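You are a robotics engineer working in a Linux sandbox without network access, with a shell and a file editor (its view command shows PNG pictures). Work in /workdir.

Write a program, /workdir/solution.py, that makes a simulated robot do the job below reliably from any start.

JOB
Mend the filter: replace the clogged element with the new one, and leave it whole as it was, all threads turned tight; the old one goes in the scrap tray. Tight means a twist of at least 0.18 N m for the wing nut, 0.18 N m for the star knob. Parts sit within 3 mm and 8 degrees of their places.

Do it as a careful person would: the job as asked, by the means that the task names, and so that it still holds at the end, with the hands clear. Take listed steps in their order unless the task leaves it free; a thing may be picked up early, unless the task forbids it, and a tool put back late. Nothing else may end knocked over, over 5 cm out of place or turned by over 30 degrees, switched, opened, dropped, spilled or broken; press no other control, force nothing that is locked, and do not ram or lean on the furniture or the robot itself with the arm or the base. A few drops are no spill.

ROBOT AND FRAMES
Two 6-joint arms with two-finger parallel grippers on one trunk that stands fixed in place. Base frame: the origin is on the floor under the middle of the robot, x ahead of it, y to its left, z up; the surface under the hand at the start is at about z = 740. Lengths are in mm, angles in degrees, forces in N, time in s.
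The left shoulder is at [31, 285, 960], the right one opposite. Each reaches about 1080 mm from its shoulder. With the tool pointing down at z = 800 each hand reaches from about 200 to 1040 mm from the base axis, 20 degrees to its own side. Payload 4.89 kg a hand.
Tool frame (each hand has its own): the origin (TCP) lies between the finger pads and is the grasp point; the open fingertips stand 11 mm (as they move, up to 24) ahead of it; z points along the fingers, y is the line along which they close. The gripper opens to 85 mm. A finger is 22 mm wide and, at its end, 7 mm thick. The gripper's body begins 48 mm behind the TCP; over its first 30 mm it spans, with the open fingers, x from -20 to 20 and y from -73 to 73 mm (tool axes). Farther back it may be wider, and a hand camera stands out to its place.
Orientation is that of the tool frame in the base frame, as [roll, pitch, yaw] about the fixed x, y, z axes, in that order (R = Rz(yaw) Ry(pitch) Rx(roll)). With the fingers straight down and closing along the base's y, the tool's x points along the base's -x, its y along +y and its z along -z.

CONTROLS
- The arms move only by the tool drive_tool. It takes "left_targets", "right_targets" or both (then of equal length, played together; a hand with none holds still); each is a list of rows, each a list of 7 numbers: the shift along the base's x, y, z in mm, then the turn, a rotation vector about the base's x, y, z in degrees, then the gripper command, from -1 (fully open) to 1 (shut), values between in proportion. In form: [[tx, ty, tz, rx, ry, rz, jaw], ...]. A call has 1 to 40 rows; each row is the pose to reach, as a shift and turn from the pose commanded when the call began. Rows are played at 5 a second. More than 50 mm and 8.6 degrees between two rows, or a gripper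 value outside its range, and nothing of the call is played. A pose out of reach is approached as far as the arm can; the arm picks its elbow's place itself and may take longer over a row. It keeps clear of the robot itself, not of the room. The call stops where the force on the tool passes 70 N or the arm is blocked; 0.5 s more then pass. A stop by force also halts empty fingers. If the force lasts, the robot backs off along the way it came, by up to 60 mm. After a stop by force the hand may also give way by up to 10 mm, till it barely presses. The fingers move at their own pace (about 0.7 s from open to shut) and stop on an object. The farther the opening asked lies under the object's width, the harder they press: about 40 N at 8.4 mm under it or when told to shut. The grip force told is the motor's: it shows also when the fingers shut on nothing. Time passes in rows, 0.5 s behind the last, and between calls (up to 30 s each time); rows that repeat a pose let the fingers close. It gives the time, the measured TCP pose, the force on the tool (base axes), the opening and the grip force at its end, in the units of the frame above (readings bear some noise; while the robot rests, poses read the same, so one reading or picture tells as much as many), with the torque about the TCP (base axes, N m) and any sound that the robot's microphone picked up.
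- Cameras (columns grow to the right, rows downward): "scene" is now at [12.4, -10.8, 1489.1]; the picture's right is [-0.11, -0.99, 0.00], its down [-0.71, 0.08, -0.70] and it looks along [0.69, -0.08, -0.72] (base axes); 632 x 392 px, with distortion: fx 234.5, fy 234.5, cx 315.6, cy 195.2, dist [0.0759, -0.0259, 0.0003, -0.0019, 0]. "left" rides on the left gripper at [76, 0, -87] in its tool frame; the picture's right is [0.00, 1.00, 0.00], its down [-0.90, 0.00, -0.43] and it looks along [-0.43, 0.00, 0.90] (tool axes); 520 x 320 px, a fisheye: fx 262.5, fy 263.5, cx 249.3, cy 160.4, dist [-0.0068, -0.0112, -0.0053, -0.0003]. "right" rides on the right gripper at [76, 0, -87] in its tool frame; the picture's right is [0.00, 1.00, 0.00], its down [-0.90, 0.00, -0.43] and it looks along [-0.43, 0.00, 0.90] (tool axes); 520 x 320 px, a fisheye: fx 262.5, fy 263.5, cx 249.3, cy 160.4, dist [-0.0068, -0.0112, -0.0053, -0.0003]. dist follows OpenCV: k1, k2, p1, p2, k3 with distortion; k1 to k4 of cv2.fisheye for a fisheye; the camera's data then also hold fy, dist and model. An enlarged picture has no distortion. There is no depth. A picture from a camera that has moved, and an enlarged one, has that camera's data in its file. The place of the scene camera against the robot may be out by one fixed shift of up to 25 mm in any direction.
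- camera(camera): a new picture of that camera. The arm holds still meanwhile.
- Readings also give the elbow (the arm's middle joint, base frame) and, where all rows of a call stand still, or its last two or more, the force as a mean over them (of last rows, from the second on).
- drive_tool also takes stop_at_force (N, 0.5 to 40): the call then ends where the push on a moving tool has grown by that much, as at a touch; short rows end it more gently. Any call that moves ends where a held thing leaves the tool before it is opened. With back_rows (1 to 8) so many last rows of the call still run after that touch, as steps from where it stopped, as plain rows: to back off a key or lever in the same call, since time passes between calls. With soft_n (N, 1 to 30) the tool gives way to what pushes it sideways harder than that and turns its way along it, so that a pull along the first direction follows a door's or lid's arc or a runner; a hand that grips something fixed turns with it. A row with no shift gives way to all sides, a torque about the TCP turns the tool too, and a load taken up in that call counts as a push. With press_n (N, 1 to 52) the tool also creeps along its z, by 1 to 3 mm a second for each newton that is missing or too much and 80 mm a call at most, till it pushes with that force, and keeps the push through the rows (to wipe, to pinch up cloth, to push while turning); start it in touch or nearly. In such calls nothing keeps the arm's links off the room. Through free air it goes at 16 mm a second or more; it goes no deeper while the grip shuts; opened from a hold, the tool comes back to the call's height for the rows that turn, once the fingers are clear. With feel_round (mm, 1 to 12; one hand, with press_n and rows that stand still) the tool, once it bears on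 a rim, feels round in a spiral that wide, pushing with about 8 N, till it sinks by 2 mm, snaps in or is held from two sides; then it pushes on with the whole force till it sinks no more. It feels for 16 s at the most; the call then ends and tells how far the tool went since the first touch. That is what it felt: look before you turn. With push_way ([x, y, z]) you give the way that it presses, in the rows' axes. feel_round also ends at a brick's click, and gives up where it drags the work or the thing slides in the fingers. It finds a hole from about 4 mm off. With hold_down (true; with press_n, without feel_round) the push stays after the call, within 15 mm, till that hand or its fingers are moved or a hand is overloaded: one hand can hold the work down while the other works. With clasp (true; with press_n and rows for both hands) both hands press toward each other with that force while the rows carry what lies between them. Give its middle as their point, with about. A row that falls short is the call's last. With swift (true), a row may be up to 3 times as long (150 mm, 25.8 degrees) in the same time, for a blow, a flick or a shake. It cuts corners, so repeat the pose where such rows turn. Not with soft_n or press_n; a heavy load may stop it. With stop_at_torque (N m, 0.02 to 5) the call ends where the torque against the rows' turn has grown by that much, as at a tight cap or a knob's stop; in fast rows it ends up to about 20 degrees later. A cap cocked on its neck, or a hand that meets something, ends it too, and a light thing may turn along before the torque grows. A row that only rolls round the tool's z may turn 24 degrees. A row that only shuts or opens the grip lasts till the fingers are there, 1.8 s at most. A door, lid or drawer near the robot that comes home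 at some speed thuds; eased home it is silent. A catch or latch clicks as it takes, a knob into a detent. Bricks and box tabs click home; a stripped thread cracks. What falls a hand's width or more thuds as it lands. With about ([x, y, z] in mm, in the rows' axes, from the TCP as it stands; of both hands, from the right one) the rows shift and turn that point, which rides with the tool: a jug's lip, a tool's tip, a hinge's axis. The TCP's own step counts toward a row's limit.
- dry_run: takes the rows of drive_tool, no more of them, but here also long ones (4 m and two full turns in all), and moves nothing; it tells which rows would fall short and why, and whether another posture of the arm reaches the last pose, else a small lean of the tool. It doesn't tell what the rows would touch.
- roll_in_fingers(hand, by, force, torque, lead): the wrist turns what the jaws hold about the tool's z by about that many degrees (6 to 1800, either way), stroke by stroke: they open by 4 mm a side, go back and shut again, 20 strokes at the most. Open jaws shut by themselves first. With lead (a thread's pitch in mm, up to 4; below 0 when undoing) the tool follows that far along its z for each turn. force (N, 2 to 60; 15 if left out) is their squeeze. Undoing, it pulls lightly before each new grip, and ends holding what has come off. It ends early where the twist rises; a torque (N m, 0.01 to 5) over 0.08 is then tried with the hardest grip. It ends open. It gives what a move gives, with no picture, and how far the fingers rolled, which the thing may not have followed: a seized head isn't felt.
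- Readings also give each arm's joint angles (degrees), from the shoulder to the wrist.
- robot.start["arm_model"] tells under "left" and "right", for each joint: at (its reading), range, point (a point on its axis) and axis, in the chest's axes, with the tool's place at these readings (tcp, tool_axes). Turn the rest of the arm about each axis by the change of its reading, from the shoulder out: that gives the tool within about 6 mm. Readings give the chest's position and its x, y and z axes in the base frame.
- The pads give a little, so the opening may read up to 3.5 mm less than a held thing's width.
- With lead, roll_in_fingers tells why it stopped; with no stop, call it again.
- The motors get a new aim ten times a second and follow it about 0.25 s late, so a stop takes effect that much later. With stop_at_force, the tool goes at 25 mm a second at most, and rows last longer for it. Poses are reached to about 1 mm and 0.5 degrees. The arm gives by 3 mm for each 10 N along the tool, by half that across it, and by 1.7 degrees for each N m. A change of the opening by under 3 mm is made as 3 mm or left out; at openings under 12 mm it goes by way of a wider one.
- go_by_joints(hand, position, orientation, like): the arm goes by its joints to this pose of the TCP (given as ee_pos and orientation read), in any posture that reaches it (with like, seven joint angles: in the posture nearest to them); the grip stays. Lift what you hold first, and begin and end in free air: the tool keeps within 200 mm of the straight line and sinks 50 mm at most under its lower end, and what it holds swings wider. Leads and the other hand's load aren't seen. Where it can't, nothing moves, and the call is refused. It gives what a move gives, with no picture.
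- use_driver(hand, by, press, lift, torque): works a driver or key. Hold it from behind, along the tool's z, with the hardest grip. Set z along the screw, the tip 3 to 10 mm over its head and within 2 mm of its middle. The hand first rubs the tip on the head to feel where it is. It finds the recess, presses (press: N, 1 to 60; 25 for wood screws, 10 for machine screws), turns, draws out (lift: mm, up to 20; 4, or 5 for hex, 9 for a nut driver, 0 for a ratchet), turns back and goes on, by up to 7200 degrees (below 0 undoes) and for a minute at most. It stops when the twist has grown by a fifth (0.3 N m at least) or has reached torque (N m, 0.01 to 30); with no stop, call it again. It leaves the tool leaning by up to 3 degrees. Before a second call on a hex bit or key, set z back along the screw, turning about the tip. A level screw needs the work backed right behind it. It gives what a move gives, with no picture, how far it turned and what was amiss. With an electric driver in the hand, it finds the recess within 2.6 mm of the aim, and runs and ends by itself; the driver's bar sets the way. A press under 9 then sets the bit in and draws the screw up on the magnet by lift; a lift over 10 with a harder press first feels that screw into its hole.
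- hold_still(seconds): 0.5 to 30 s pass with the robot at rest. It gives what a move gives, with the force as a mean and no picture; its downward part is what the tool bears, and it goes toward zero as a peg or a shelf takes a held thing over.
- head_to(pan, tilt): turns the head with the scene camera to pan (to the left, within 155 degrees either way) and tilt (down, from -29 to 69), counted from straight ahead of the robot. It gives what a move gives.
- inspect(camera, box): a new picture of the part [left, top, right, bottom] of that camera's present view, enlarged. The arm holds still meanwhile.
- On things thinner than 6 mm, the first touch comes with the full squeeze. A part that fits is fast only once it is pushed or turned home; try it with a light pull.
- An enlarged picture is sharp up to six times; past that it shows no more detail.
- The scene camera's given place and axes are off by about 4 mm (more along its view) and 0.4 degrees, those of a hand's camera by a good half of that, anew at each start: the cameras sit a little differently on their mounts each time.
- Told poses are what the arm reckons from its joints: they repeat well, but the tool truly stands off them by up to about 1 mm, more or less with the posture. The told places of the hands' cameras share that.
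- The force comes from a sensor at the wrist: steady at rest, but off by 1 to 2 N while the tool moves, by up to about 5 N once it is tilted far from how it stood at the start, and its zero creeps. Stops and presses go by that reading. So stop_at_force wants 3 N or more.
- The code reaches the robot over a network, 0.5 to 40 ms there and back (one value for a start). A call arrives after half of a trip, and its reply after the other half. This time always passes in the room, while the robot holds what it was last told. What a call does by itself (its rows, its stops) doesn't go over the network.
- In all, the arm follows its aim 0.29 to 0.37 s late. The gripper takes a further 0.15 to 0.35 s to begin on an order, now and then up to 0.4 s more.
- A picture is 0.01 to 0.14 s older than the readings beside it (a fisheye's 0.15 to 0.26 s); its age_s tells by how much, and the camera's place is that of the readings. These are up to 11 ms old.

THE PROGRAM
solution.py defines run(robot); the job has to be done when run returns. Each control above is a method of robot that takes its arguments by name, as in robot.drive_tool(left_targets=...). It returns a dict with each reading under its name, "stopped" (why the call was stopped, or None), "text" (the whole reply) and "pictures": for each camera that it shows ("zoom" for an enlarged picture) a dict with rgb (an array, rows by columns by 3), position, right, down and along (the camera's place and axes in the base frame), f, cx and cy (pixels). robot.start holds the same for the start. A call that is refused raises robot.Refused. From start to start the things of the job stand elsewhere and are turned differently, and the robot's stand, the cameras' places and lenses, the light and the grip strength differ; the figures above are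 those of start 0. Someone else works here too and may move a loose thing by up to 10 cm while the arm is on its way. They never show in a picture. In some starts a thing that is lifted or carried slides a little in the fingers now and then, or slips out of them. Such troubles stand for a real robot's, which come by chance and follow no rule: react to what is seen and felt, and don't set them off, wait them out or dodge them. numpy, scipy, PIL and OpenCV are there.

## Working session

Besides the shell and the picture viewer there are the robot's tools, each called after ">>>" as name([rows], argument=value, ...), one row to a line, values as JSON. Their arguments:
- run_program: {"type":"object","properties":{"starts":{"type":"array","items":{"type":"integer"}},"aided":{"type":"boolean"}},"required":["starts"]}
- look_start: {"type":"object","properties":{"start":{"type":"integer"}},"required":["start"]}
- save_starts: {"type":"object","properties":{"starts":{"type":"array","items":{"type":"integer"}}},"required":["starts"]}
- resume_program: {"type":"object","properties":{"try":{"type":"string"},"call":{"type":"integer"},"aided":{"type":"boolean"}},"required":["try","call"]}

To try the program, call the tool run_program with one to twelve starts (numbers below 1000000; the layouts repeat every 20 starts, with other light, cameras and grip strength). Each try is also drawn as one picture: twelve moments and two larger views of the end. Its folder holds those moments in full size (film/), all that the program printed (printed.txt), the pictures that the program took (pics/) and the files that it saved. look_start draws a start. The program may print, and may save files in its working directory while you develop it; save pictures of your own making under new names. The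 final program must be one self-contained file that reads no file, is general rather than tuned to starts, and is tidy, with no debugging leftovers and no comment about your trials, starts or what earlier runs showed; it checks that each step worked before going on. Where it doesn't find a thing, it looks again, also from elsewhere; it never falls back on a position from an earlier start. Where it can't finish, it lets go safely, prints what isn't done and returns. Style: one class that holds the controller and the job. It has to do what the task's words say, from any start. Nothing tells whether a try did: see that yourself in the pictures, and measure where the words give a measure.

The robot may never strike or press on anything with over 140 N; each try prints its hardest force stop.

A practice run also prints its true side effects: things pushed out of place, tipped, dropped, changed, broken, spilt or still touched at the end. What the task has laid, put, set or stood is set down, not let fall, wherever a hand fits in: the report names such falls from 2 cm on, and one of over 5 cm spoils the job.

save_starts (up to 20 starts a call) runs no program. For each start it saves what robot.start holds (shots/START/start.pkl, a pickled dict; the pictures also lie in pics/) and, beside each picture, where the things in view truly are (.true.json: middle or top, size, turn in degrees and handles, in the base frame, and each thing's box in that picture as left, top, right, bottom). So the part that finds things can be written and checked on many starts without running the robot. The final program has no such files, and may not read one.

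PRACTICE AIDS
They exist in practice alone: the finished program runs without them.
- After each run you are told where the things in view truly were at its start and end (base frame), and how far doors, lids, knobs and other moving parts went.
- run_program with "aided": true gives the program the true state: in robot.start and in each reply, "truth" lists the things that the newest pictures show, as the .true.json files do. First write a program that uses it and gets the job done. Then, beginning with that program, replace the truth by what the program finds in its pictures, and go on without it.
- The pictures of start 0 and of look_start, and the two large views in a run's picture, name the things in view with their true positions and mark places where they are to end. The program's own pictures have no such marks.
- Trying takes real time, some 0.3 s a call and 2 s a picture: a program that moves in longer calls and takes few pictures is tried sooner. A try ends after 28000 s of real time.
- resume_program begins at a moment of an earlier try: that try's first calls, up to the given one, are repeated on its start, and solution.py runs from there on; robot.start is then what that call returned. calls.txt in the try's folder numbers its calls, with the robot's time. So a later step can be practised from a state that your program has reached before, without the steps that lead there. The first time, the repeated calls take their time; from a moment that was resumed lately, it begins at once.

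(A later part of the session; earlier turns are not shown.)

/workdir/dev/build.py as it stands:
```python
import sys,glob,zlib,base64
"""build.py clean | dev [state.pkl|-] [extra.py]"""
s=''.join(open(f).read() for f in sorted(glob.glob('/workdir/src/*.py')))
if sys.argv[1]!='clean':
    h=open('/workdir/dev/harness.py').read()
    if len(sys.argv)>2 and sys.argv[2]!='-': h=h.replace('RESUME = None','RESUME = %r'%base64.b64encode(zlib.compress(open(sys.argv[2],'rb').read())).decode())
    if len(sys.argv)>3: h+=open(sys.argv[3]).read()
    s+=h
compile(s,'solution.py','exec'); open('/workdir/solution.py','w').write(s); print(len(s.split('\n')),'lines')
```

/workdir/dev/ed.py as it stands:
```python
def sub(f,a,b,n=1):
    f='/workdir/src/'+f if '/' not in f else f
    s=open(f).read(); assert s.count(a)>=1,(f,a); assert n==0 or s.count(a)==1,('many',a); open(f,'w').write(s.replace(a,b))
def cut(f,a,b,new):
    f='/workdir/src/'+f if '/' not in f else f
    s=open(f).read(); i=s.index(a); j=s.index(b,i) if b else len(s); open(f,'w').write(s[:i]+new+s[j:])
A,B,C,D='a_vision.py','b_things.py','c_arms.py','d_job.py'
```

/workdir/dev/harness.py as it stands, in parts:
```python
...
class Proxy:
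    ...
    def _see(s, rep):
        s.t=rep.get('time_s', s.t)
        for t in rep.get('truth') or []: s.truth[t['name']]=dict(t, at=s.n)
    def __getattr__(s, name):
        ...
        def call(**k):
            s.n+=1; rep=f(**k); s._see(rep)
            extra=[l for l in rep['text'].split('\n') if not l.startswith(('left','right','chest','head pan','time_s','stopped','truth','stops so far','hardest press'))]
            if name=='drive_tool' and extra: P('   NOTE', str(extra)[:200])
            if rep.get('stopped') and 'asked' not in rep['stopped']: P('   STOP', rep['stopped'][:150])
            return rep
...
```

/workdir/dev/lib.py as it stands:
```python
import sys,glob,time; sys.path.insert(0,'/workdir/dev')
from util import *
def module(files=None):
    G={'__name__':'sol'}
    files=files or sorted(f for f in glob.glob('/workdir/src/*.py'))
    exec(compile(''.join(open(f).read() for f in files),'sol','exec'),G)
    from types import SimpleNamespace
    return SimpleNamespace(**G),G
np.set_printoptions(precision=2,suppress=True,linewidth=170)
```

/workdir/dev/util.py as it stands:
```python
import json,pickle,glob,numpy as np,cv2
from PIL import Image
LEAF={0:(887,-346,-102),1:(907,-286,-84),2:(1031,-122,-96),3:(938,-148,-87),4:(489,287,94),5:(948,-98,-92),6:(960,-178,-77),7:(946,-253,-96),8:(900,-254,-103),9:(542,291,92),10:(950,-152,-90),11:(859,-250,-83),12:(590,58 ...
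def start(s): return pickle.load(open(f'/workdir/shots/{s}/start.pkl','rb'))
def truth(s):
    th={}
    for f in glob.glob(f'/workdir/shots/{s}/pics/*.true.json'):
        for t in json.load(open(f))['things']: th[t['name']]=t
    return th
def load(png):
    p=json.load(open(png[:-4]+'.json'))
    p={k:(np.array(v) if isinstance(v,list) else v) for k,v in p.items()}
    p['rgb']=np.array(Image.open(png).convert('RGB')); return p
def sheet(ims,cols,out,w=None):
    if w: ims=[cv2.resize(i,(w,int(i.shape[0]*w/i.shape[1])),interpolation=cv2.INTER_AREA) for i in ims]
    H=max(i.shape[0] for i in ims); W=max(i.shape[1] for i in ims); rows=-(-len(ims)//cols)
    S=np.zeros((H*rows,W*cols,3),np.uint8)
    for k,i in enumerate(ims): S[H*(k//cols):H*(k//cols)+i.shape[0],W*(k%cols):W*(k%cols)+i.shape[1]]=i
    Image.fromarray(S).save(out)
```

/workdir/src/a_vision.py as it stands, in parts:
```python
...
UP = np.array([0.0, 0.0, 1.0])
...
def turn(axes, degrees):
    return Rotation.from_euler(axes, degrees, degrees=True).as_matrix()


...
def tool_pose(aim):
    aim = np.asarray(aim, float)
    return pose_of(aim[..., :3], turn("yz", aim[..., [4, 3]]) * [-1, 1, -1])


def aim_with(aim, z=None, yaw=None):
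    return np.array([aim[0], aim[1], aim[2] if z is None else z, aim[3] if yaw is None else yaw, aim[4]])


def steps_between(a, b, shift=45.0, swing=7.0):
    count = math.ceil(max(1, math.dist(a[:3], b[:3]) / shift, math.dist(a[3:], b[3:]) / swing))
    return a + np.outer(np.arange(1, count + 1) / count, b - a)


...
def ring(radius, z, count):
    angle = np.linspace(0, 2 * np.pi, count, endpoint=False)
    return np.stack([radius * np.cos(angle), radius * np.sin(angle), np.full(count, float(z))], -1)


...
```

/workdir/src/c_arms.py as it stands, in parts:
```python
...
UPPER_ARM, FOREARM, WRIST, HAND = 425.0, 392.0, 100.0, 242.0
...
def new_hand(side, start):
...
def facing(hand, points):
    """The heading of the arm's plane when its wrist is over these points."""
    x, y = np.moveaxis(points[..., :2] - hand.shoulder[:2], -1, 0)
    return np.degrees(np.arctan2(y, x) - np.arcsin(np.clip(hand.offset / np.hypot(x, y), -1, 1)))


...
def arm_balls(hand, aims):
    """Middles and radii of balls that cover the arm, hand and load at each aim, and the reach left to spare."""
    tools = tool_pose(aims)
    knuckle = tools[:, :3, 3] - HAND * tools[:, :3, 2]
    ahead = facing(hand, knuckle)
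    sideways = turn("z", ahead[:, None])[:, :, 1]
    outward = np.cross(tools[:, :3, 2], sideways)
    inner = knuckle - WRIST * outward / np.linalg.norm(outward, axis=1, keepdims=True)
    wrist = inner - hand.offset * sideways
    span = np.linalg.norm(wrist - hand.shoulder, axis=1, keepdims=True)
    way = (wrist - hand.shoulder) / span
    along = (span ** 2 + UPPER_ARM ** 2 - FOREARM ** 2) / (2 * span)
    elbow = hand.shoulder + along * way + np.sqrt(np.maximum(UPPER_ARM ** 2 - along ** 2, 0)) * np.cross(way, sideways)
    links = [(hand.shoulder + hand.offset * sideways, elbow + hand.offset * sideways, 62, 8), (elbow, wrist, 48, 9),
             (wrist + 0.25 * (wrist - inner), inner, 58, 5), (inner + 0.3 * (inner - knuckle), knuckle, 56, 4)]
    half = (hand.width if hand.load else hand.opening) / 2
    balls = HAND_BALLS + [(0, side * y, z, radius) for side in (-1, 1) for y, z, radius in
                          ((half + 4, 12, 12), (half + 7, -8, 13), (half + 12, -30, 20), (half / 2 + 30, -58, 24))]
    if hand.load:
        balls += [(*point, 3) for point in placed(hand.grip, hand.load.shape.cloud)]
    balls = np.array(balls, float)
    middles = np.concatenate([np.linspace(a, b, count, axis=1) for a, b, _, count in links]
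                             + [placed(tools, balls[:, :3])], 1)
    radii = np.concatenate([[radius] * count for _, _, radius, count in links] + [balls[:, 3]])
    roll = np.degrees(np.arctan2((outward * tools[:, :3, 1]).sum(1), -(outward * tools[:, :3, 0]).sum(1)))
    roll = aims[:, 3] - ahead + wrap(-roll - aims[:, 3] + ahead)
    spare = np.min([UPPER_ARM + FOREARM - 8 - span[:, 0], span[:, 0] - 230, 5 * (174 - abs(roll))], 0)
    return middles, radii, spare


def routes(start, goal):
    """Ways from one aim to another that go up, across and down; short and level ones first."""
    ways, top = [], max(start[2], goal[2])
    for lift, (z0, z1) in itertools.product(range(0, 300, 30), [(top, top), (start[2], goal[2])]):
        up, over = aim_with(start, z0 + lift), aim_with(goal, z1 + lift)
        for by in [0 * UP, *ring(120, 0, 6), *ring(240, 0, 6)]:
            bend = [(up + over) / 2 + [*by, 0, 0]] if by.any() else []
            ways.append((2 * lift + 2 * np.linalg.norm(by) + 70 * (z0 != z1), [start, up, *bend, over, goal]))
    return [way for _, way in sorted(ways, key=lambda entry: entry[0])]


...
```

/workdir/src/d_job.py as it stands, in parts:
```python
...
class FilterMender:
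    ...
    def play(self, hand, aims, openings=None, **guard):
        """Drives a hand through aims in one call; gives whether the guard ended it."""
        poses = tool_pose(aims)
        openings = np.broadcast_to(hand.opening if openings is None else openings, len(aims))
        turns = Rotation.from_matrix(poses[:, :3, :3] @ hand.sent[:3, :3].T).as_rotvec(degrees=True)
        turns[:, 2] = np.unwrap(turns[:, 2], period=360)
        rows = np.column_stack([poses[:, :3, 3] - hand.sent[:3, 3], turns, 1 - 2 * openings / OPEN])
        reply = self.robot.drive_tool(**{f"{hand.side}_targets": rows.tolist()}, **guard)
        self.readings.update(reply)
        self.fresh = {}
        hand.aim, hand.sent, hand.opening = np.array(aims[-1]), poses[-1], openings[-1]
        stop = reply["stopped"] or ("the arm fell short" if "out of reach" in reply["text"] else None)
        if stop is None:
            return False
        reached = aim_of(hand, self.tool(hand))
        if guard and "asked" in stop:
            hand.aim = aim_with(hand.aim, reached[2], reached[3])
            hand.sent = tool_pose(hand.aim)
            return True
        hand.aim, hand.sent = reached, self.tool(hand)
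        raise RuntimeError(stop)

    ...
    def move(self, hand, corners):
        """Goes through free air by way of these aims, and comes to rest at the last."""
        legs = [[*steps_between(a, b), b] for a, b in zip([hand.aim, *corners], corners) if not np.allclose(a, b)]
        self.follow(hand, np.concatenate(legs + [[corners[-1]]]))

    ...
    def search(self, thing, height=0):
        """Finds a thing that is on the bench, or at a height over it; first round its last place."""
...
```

View /workdir/runs/039_start16/film.png

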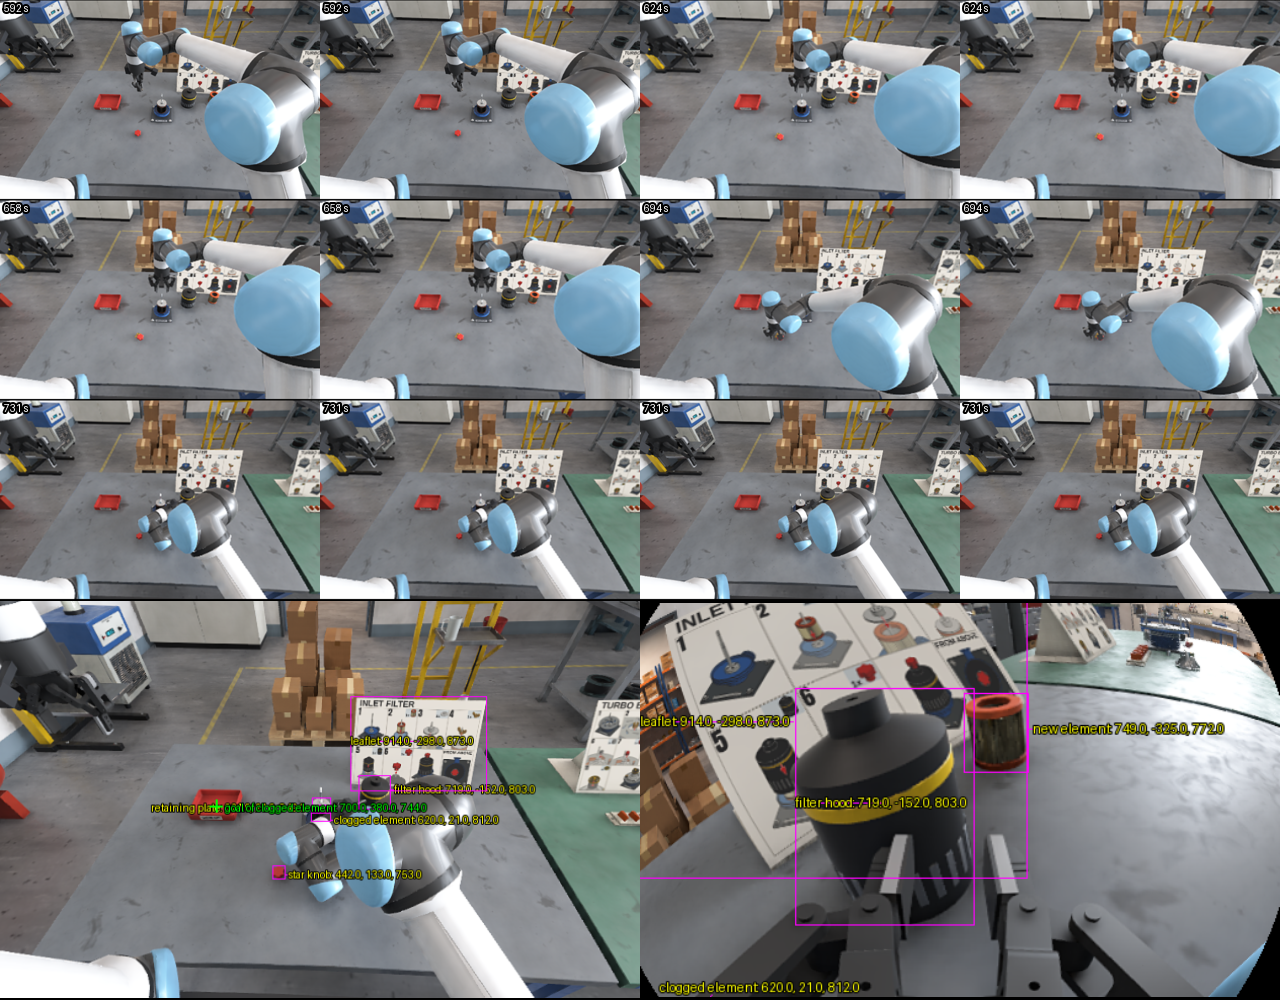

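```bash
cd /workdir && cat > dev/x_dry.py <<'EOF'
def EXTRA(m):
    out=[]
    h=m.hands[1]; o=m.hands[0]
    m.move(o,[o.rest]); m.move(h,[h.rest])
    for pos in [(555,-133,790),(555,-133,900),(500,150,790),(750,100,790),(750,-300,790),(480,-350,850)]:
      for lean in (-40,-25,0,25,45,62):
        f=float(facing(h,np.array(pos,float)))
        for sgn in (1,-1):
            a0=np.array([*pos[:2],pos[2],f,lean],float)
            aims=[*steps_between(h.aim,a0,300,30)]; n0=len(aims)
            aims+=[aim_with(a0,yaw=f+sgn*k) for k in range(10,171,10)]
            poses=tool_pose(np.array(aims))
            turns = Rotation.from_matrix(poses[:, :3, :3] @ h.sent[:3, :3].T).as_rotvec(degrees=True)
            rows = np.column_stack([poses[:, :3, 3] - h.sent[:3, 3], turns, -np.ones(len(aims))])
            try: t=m.robot.dry_run(right_targets=rows.tolist())['text']
            except Exception as e: t='REF '+str(e)
            print(pos,lean,sgn,'n0',n0,'f',round(f),t[:260])
EOF
python3 dev/build.py dev - dev/x_dry.py
cat > /tmp/t.py <<'EOF'
import sys; sys.path.insert(0,'/workdir/dev')
from lib import *
import pickle
S,G=module()
st=pickle.load(open('/workdir/shots/16/start.pkl','rb'))
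h=S.new_hand('right',st)
for a in ([555.7,-133,866.7,137.17,62.4],[555.7,-133,764,137.17,62.4],[555.7,-133,914,137.17,62.4],[555.7,-133,914,0,0]):
    mid,rad,sp=S.arm_balls(h,np.array([a])); mid=mid[0]
    fore=slice(8,17); hand=slice(26,None)
    d=np.linalg.norm(mid[fore][:,None]-mid[hand][None],axis=2)-rad[fore][:,None]-rad[hand][None]
    print(a,d.min(),np.unravel_index(d.argmin(),d.shape),mid[8],mid[16],mid[21],mid[25],sp)
EOF
python3 /tmp/t.py
```

```text
1411 lines
[555.7, -133, 866.7, 137.17, 62.4] 25.11789382791997 (np.int64(8), np.int64(15)) [ 263.49 -261.75 1297.74] [ 405.21 -151.59  949.25] [323.   -45.83 949.25] [398.42  12.8  978.82] [207.48]
[555.7, -133, 764, 137.17, 62.4] 25.11789382791997 (np.int64(8), np.int64(15)) [ 322.59 -215.81 1224.33] [ 405.21 -151.59  846.55] [323.   -45.83 846.55] [398.42  12.8  876.12] [221.8]
[555.7, -133, 914, 137.17, 62.4] 25.117893827919914 (np.int64(8), np.int64(15)) [ 234.07 -284.62 1323.17] [ 405.21 -151.59  996.55] [323.   -45.83 996.55] [ 398.42   12.8  1026.12] [208.89]
[555.7, -133, 914, 0, 0] 66.74077272097608 (np.int64(8), np.int64(4)) [ 180.57 -384.16 1365.83] [ 497.98 -289.88 1156.  ] [ 459.84 -161.47 1156.  ] [ 555.7 -133.  1156. ] [267.29]
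```

>>> run_program(starts=[16], aided=true)

```text
start 16: the program ran to its end; ended at 7 s after 74 calls; force stops 0; side effects: none; picture: runs/040_start16/film.png
truly, at the start (base frame, mm): new element middle [749.0, -325.0, 772.0], turned -105.0 degrees; filter hood middle [620.0, 20.0, 843.0], turned -90.0 degrees; star knob middle [620.0, 20.0, 919.0], turned -90.0 degrees; scrap top [700.0, 380.0, 744.0], turned -90.0 degrees
truly, at the end (base frame, mm): new element middle [749.0, -325.0, 772.0], turned -105.0 degrees; filter hood middle [620.0, 20.0, 843.0], turned -90.0 degrees; star knob middle [620.0, 20.0, 919.0], turned -90.0 degrees; scrap top [700.0, 380.0, 744.0], turned -90.0 degrees
ts end (1 is at the shoulder); short by 211.0 mm and 20.0 degrees; another posture of the arm reaches the last pose)
(750, 100, 790) 62 -1 n0 3 f 28 right hand would fall short: row 3, 4, 5, 6, 7, 8, 9, 10, 11, 12, 13 (row 3: joint 3 at its end (1 is at the shoulder); short by 211.0 mm and 20.0 degrees; another posture of the arm reaches the last pose)
(750, -300, 790) -40 1 n0 2 f -1 every row is in reach
(750, -300, 790) -40 -1 n0 2 f -1 every row is in reach
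(750, -300, 790) -25 1 n0 2 f -1 every row is in reach
(750, -300, 790) -25 -1 n0 2 f -1 every row is in reach
(750, -300, 790) 0 1 n0 2 f -1 every row is in reach
(750, -300, 790) 0 -1 n0 2 f -1 every row is in reach
(750, -300, 790) 25 1 n0 2 f -1 every row is in reach
(750, -300, 790) 25 -1 n0 2 f -1 every row is in reach
(750, -300, 790) 45 1 n0 2 f -1 every row is in reach
(750, -300, 790) 45 -1 n0 2 f -1 every row is in reach
(750, -300, 790) 62 1 n0 3 f -1 right hand would fall short: row 3, 4, 5, 6, 7, 8, 9, 14, 15, 16, 17, 18, 19, 20 (row 3: joint 3 at its end (1 is at the shoulder); short by 40.0 mm and 5.0 degrees; another posture of the arm reaches the last pose)
(750, -300, 790) 62 -1 n0 3 f -1 right hand would fall short: row 3, 4, 5, 6 (row 3: joint 3 at its end (1 is at the shoulder); short by 40.0 mm and 5.0 degrees; another posture of the arm reaches the last pose)
(480, -350, 850) -40 1 n0 2 f -9 every row is in reach
(480, -350, 850) -40 -1 n0 2 f -9 every row is in reach
(480, -350, 850) -25 1 n0 2 f -9 every row is in reach
(480, -350, 850) -25 -1 n0 2 f -9 every row is in reach
(480, -350, 850) 0 1 n0 2 f -9 every row is in reach
(480, -350, 850) 0 -1 n0 2 f -9 every row is in reach
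(480, -350, 850) 25 1 n0 2 f -9 every row is in reach
(480, -350, 850) 25 -1 n0 2 f -9 every row is in reach
(480, -350, 850) 45 1 n0 2 f -9 every row is in reach
(480, -350, 850) 45 -1 n0 2 f -9 right hand would fall short: row 17, 18, 19 (row 17: the arm would meet the robot's body; short by 0.0 mm and 13.0 degrees; another posture of the arm reaches the last pose)
(480, -350, 850) 62 1 n0 3 f -9 right hand would fall short: row 16, 17, 18, 19, 20 (row 16: the arm would meet the robot's body; short by 0.0 mm and 13.0 degrees; another posture of the arm reaches the last pose)
(480, -350, 850) 62 -1 n0 3 f -9 right hand would fall short: row 16, 17, 18, 19, 20 (row 16: the arm would meet the robot's body; short by 0.0 mm and 5.0 degrees; another posture of the arm reaches the last pose)
[74 5] END
```

```bash
cd /workdir && grep -v "every row" runs/040_start16/printed.txt | sed 's/right hand would fall short: //; s/; another posture.*//; s/ (1 is at the shoulder)//' | cut -c1-200 | head -60
```

```text
(555, -133, 790) -40 1 n0 2 f 17 row 19 (row 19: joint 6 at its end; short by 2.0 mm and 13.0 degrees
(555, -133, 790) -25 1 n0 2 f 17 row 19 (row 19: joint 6 at its end; short by 1.0 mm and 14.0 degrees
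(555, -133, 790) 0 1 n0 2 f 17 row 19 (row 19: joint 6 at its end; short by 1.0 mm and 15.0 degrees
(555, -133, 790) 25 1 n0 2 f 17 row 19 (row 19: joint 6 at its end; short by 1.0 mm and 15.0 degrees
(555, -133, 790) 45 1 n0 2 f 17 row 19 (row 19: joint 6 at its end; short by 1.0 mm and 14.0 degrees
(555, -133, 790) 62 1 n0 3 f 17 row 15, 16, 17, 18, 19, 20 (row 15: the arm would meet the robot's body; short by 0.0 mm and 10.0 degrees
(555, -133, 900) -40 1 n0 2 f 17 row 19 (row 19: joint 6 at its end; short by 2.0 mm and 13.0 degrees
(555, -133, 900) -25 1 n0 2 f 17 row 19 (row 19: joint 6 at its end; short by 1.0 mm and 14.0 degrees
(555, -133, 900) 0 1 n0 2 f 17 row 19 (row 19: joint 6 at its end; short by 1.0 mm and 15.0 degrees
(555, -133, 900) 25 1 n0 2 f 17 row 19 (row 19: joint 6 at its end; short by 1.0 mm and 15.0 degrees
(555, -133, 900) 45 1 n0 2 f 17 row 19 (row 19: joint 6 at its end; short by 1.0 mm and 14.0 degrees
(555, -133, 900) 62 1 n0 3 f 17 row 15, 16, 17, 18, 19, 20 (row 15: the arm would meet the robot's body; short by 0.0 mm and 10.0 degrees
(500, 150, 790) -40 1 n0 3 f 42 row 17, 18, 19, 20 (row 17: joint 6 at its end; short by 2.0 mm and 35.0 degrees
(500, 150, 790) -25 1 n0 3 f 42 row 17, 18, 19, 20 (row 17: joint 6 at its end; short by 1.0 mm and 40.0 degrees
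(500, 150, 790) 0 1 n0 3 f 42 row 17, 18, 19, 20 (row 17: joint 6 at its end; short by 2.0 mm and 44.0 degrees
(500, 150, 790) 25 1 n0 3 f 42 row 17, 18, 19, 20 (row 17: joint 6 at its end; short by 2.0 mm and 44.0 degrees
(500, 150, 790) 45 1 n0 3 f 42 row 17, 18, 19, 20 (row 17: joint 6 at its end; short by 2.0 mm and 41.0 degrees
(500, 150, 790) 62 1 n0 3 f 42 row 3, 4, 5, 6, 7, 8, 9, 10, 11, 14, 15, 16, 17, 18, 19, 20 (row 3: joint 3 at its end; short by 61.0 mm and 6.0 degrees
(500, 150, 790) 62 -1 n0 3 f 42 row 3, 4, 5, 6, 7 (row 3: joint 3 at its end; short by 61.0 mm and 6.0 degrees
(750, 100, 790) -40 1 n0 3 f 28 row 15, 16, 17, 18, 19, 20 (row 15: joint 3 at its end; short by 2.0 mm and 5.0 degrees; no clear posture reaches the last pose from here)
(750, 100, 790) -40 -1 n0 3 f 28 row 14, 15, 16, 17, 18, 19, 20 (row 14: joint 3 at its end; short by 2.0 mm and 10.0 degrees; no clear posture reaches the last pose from here)
(750, 100, 790) -25 1 n0 3 f 28 row 17, 18, 19, 20 (row 17: joint 3 at its end; short by 2.0 mm and 10.0 degrees; no clear posture reaches the last pose from here; it does with the tool turned by [25.
(750, 100, 790) -25 -1 n0 3 f 28 row 15, 16, 17, 18, 19, 20 (row 15: joint 3 at its end; short by 2.0 mm and 5.0 degrees; no clear posture reaches the last pose from here; it does with the tool turned
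(750, 100, 790) 0 1 n0 3 f 28 row 19, 20 (row 19: joint 6 at its end; short by 1.0 mm and 25.0 degrees
(750, 100, 790) 25 1 n0 3 f 28 row 3, 4, 5, 6, 7, 8, 9, 10, 19, 20 (row 3: joint 3 at its end; short by 62.0 mm and 4.0 degrees
(750, 100, 790) 25 -1 n0 3 f 28 row 3, 4, 5, 6, 7, 8 (row 3: joint 3 at its end; short by 62.0 mm and 4.0 degrees
(750, 100, 790) 45 1 n0 3 f 28 row 3, 4, 5, 6, 7, 8, 9, 10, 11, 12, 13, 14, 19, 20 (row 3: joint 3 at its end; short by 153.0 mm and 12.0 degrees
(750, 100, 790) 45 -1 n0 3 f 28 row 3, 4, 5, 6, 7, 8, 9, 10, 11 (row 3: joint 3 at its end; short by 153.0 mm and 12.0 degrees
(750, 100, 790) 62 1 n0 3 f 28 row 3, 4, 5, 6, 7, 8, 9, 10, 11, 12, 13, 14, 15, 16, 17, 18, 19, 20 (row 3: joint 3 at its end; short by 211.0 mm and 20.0 degrees
(750, 100, 790) 62 -1 n0 3 f 28 row 3, 4, 5, 6, 7, 8, 9, 10, 11, 12, 13 (row 3: joint 3 at its end; short by 211.0 mm and 20.0 degrees
(750, -300, 790) 62 1 n0 3 f -1 row 3, 4, 5, 6, 7, 8, 9, 14, 15, 16, 17, 18, 19, 20 (row 3: joint 3 at its end; short by 40.0 mm and 5.0 degrees
(750, -300, 790) 62 -1 n0 3 f -1 row 3, 4, 5, 6 (row 3: joint 3 at its end; short by 40.0 mm and 5.0 degrees
(480, -350, 850) 45 -1 n0 2 f -9 row 17, 18, 19 (row 17: the arm would meet the robot's body; short by 0.0 mm and 13.0 degrees
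(480, -350, 850) 62 1 n0 3 f -9 row 16, 17, 18, 19, 20 (row 16: the arm would meet the robot's body; short by 0.0 mm and 13.0 degrees
(480, -350, 850) 62 -1 n0 3 f -9 row 16, 17, 18, 19, 20 (row 16: the arm would meet the robot's body; short by 0.0 mm and 5.0 degrees
[74 5] END
```

```bash
cd /workdir && cat > dev/x_dry.py <<'EOF'
def EXTRA(m):
    import re
    out=[]; rng=np.random.default_rng(1)
    for h in m.hands: m.move(h,[h.rest])
    for i in range(1400):
        h=m.hands[i%2]; s=1 if h.side=='left' else -1
        pos=np.array([rng.uniform(350,850),s*rng.uniform(-250,520),rng.uniform(760,1080)])
        f=float(facing(h,pos)); rel=rng.uniform(-160,160); end=-50 if rng.random()<0.35 else 70
        a0=np.array([*pos,f,0.]); a1=aim_with(a0,yaw=f+rel)
        aims=[*steps_between(h.aim,a0,300,60),*steps_between(a0,a1,300,60)]; n0=len(aims)
        aims+=[np.array([*a1[:4],l]) for l in np.arange(1,15)*end/14]
        aims=np.array(aims); poses=tool_pose(aims)
        R=Rotation.from_matrix(poses[:, :3, :3] @ h.sent[:3, :3].T); turns=R.as_rotvec(degrees=True)
        for k in range(1,len(turns)):
            n=np.linalg.norm(turns[k]); alt=turns[k]*(1-360/max(n,1e-9))
            if np.linalg.norm(alt-turns[k-1])<np.linalg.norm(turns[k]-turns[k-1]): turns[k]=alt
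        rows = np.column_stack([poses[:, :3, 3] - h.sent[:3, 3], turns, -np.ones(len(aims))])
        try: t=m.robot.dry_run(**{h.side+'_targets':rows.tolist()})['text']
        except Exception as e: t='REF '+str(e)
        out.append((h.side,aims,n0,t))
    pickle.dump(out,open('dry.pkl','wb'))
EOF
python3 dev/build.py dev - dev/x_dry.py
```

```text
1415 lines
```

>>> run_program(starts=[16], aided=true)

```text
start 16: the program ran to its end; ended at 48 s after 1402 calls; force stops 0; side effects: none; picture: runs/041_start16/film.png
truly, at the start (base frame, mm): new element middle [749.0, -325.0, 772.0], turned -105.0 degrees; filter hood middle [620.0, 20.0, 843.0], turned -90.0 degrees; star knob middle [620.0, 20.0, 919.0], turned -90.0 degrees; scrap top [700.0, 380.0, 744.0], turned -90.0 degrees
truly, at the end (base frame, mm): new element middle [749.0, -325.0, 772.0], turned -105.0 degrees; filter hood middle [620.0, 20.0, 843.0], turned -90.0 degrees; star knob middle [620.0, 20.0, 919.0], turned -90.0 degrees; scrap top [700.0, 380.0, 744.0], turned -90.0 degrees
[1402 5] END
```

```bash
cd /workdir && cat > /tmp/t.py <<'EOF'
import sys; sys.path.insert(0,'/workdir/dev')
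from lib import *
import pickle,re,collections
S,G=module()
st=pickle.load(open('/workdir/shots/16/start.pkl','rb'))
H={s:S.new_hand(s,st) for s in('left','right')}
D=pickle.load(open('/workdir/runs/041_start16/dry.pkl','rb'))
def feats(h,aims):
    mid,rad,sp=S.arm_balls(h,aims); tools=S.tool_pose(aims)
    el,wr=mid[:,8],mid[:,16]; kn=mid[:,25]; z=tools[:,:3,2]
    side=S.turn('z',S.facing(h,kn)[:,None])[:,:,1]
    fore=(wr-el)/np.linalg.norm(wr-el,axis=1,keepdims=True)
    out=np.cross(z,side); out/=np.linalg.norm(out,axis=1,keepdims=True)
    w2=np.degrees(np.arcsin((z*side).sum(1)))
    w1=np.degrees(np.arctan2((np.cross(fore,out)*side).sum(1),(fore*out).sum(1)))
    span=np.linalg.norm(wr-h.shoulder,axis=1)
    return np.c_[w1,w2,span,sp,aims[:,4]]
ok=[];bad=collections.defaultdict(list)
for side,aims,n0,t in D:
    F=feats(H[side],aims)
    m=re.search(r'\(row (\d+): ([^;]*)',t)
    k=int(m.group(1))-1 if m else len(aims)
    if not m and 'every' not in t: print(t[:100]); continue
    ok+=list(F[:k])
    if m: bad[m.group(2)[:30]].append(np.r_[F[k],aims[k,:3],side=='left',k>=n0])
ok=np.array(ok)
for k,v in bad.items():
    v=np.array(v); print(k,len(v),'with spare>0:',(v[:,3]>0).sum())
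    if 'body' not in k: print(v[v[:,3]>0][:12])
import matplotlib; matplotlib.use('Agg'); import matplotlib.pyplot as plt
v=np.array(bad["the arm would meet the robot's"])
f,a=plt.subplots(1,2,figsize=(14,7))
a[0].plot(ok[:,0],ok[:,1],'.',ms=1,c='0.7'); a[0].scatter(v[:,0],v[:,1],c=v[:,2],s=14); a[0].set_xlabel('w1');a[0].set_ylabel('w2')
a[1].plot(ok[:,0],ok[:,2],'.',ms=1,c='0.7'); a[1].scatter(v[:,0],v[:,2],c=v[:,1],s=14); a[1].set_ylabel('span')
plt.savefig('/tmp/p.png',dpi=80)
print(feats(H['right'],np.array([[555.7,-133,866.7,137.17,62.4],[555.7,-133,866.7,0,0]])))
EOF
python3 /tmp/t.py
```

```text
joint 3 at its end (1 is at th 285 with spare>0: 0
[]
the arm would meet the robot's 79 with spare>0: 53
[[ -72.08   64.97  338.59  108.59   65.    388.54  126.11  828.11    1.      1.  ]
 [ -51.57   64.96  342.6   112.6    65.    418.59  178.11  943.57    1.      1.  ]
 [  -7.58   69.82  774.99   34.01   70.    843.34   50.62  919.11    1.      1.  ]
 [ -81.35   61.69  722.49   86.51   70.    839.06   33.15  840.53    1.      1.  ]
 [ -19.66   69.71  551.82  257.18   70.    665.88  381.16 1058.52    1.      1.  ]
 [ -80.01  -62.54  595.55  213.45   65.    543.61  120.61  784.      0.      1.  ]
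 [ -71.47   62.83  391.01  161.01   65.    562.33  303.72 1006.62    1.      1.  ]
 [ -79.29   62.91  511.98  281.98   65.    472.36  -82.49  865.42    1.      1.  ]
 [-116.43  -63.64  303.92   73.92   70.    508.09 -507.78  926.35    0.      1.  ]
 [ -83.3   -64.52  464.52  234.52   65.    632.74 -471.82  766.01    0.      1.  ]
 [ -38.02   65.    601.65  207.35   65.    743.38  257.13  926.21    1.      1.  ]
 [ -25.12   69.8   613.75  195.25   70.    518.15 -105.91  973.99    1.      1.  ]]
the arm would meet the other a 6 with spare>0: 3
[[   5.06   62.04  705.51  103.49   65.    391.6  -238.96  949.96    1.      1.  ]
 [ -64.77   54.44  546.93  262.07   55.    401.57 -156.27  793.14    1.      1.  ]
 [ -72.96   57.24  613.87  195.13   60.    453.72 -223.94  801.15    1.      1.  ]]Traceback (most recent call last):
  File "/tmp/t.py", line 30, in <module>
    import matplotlib; matplotlib.use('Agg'); import matplotlib.pyplot as plt
    ^^^^^^^^^^^^^^^^^
ModuleNotFoundError: No module named 'matplotlib'
```

```bash
cd /workdir && python3 - <<'EOF'
s=open('/tmp/t.py').read()
s=s[:s.index('import matplotlib')].replace("    if 'body' not in k: print(v[v[:,3]>0][:12])","")+'''
v=np.array(bad["the arm would meet the robot's"]); v=v[v[:,3]>0]
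print(v[np.argsort(abs(v[:,1]))][:34].round(0))
print(feats(H['right'],np.array([[555.7,-133,866.7,137.17,62.4],[555.7,-133,866.7,0,0]])))
'''
exec(s)
EOF
```

```text
joint 3 at its end (1 is at th 285 with spare>0: 0
the arm would meet the robot's 79 with spare>0: 53
the arm would meet the other a 6 with spare>0: 3
[[-180.   35.  237.    7.   70.  379.  -34.  837.    0.    1.]
 [-149.   40.  347.   85.   65.  405.   16.  809.    1.    1.]
 [-146.  -51.  315.   85.   65.  398.  -95.  799.    0.    1.]
 [-126.  -60.  321.   91.   65.  445. -188.  784.    0.    1.]
 [ -72.  -61.  579.  230.   65.  734. -150.  970.    0.    1.]
 [ -93.   61.  407.  171.   70.  607.  382. 1071.    1.    1.]
 [ -69.  -61.  416.  186.   65.  588. -481. 1071.    0.    1.]
 [-125.   61.  321.   91.   65.  398.  132.  776.    1.    1.]
 [ -95.   62.  524.  181.   70.  740.  394.  962.    1.    1.]
 [ -98.  -62.  464.  234.   65.  623. -210.  805.    0.    1.]
 [ -81.   62.  722.   87.   70.  839.   33.  841.    1.    1.]
 [ -54.  -62.  673.  136.   65.  538.  235. 1000.    0.    1.]
 [-103.  -62.  441.  211.   65.  606. -275.  769.    0.    1.]
 [ -72.   62.  657.  152.   65.  492. -242.  795.    1.    1.]
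 [ -66.   62.  559.  250.   65.  397. -189.  975.    1.    1.]
 [ -47.   62.  649.  160.   65.  799.  225. 1079.    1.    1.]
 [ -46.  -63.  703.  106.   65.  824.  -88. 1017.    0.    1.]
 [ -80.  -63.  596.  213.   65.  544.  121.  784.    0.    1.]
 [ -64.   63.  553.  256.   65.  508. -100.  986.    1.    1.]
 [ -71.   63.  391.  161.   65.  562.  304. 1007.    1.    1.]
 [ -79.   63.  512.  282.   65.  472.  -82.  865.    1.    1.]
 [ -44.  -63.  771.   38.   65.  691.  231.  863.    0.    1.]
 [ -60.  -63.  549.  260.   65.  638.  -68.  986.    0.    1.]
 [-116.  -64.  304.   74.   70.  508. -508.  926.    0.    1.]
 [ -43.   64.  713.   96.   65.  808.   34.  941.    1.    1.]
 [-116.  -64.  233.    3.   70.  446. -401.  953.    0.    1.]
 [ -69.  -64.  508.  278.   65.  577.  -48.  880.    0.    1.]
 [ -86.   64.  330.  100.   65.  455.  193.  863.    1.    1.]
 [ -59.   64.  425.  195.   65.  427.   30.  992.    1.    1.]
 [ -62.   64.  503.  273.   65.  650.  212.  914.    1.    1.]
 [ -83.  -65.  465.  235.   65.  633. -472.  766.    0.    1.]
 [ -52.   65.  643.  166.   65.  472. -224.  855.    1.    1.]
 [ -29.   65.  676.  133.   65.  829.  428. 1059.    1.    1.]
 [-108.   65.  334.  104.   70.  543.  418.  935.    1.    1.]]
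[[-79.95 -60.99 437.48 207.48  62.4 ]
 [-39.18   0.   480.61 250.61   0.  ]]
```

```bash
cd /workdir && python3 - <<'EOF'
import sys; sys.path.insert(0,'dev')
from ed import *
sub(C,'''    spare = np.min([UPPER_ARM + FOREARM - 8 - span[:, 0], span[:, 0] - 230, 5 * (174 - abs(roll))], 0)
''','''    bend = np.degrees(np.arcsin(abs((tools[:, :3, 2] * sideways).sum(1))))  # of the hand, out of the arm's plane
    spare = np.min([UPPER_ARM + FOREARM - 8 - span[:, 0], span[:, 0] - 230, knuckle[:, 0] - 230,
                    5 * (174 - abs(roll)), 5 * (52 - bend)], 0)
''')
cut(C,'''        for by in [0 * UP, *ring(120''','''    return [way for''','''        middle = (up + over) / 2
        bends = [middle * [1, 1, 1, 1, 0]] + [middle + [*by, 0, 0] for by in [*ring(120, 0, 6), *ring(240, 0, 6)]]
        for bend in [[]] + [[aim] for aim in bends]:
            detour = math.dist(bend[0], middle) if bend else 0
            ways.append((2 * (lift + detour) + 70 * (z0 != z1), [start, up, *bend, over, goal]))
''')
sub(D,'''        reply = self.robot.drive_tool(**{f"{hand.side}_targets": rows.tolist()}, **guard)
''','''        targets = {f"{hand.side}_targets": rows.tolist()}
        forecast = self.robot.dry_run(**targets)["text"]
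        if "fall short" in forecast:
            raise RuntimeError(forecast)
        reply = self.robot.drive_tool(**targets, **guard)
''')
sub('/workdir/dev/harness.py',"            s.n+=1; rep=f(**k); s._see(rep)","            s.n+=1; rep=f(**k)\n            if name=='dry_run': return rep\n            s._see(rep)")
EOF
python3 - <<'EOF'
s=open('/tmp/t.py').read()
s=s[:s.index('import matplotlib')].replace("    if 'body' not in k: print(v[v[:,3]>0][:12])","    print(v[v[:,3]>0][:12])")
exec(s)
EOF
cat > /workdir/dev/x_drops.py <<'EOF'
DROPS=(0.012,3,1)
EOF
cd /workdir; python3 dev/build.py dev - dev/x_drops.py
```

```text
joint 3 at its end (1 is at th 285 with spare>0: 0
[]
the arm would meet the robot's 79 with spare>0: 1
[[-179.81   34.9   237.02    7.02   70.    378.75  -34.34  837.2     0.      1.  ]]
the arm would meet the other a 6 with spare>0: 0
[]
1405 lines
```

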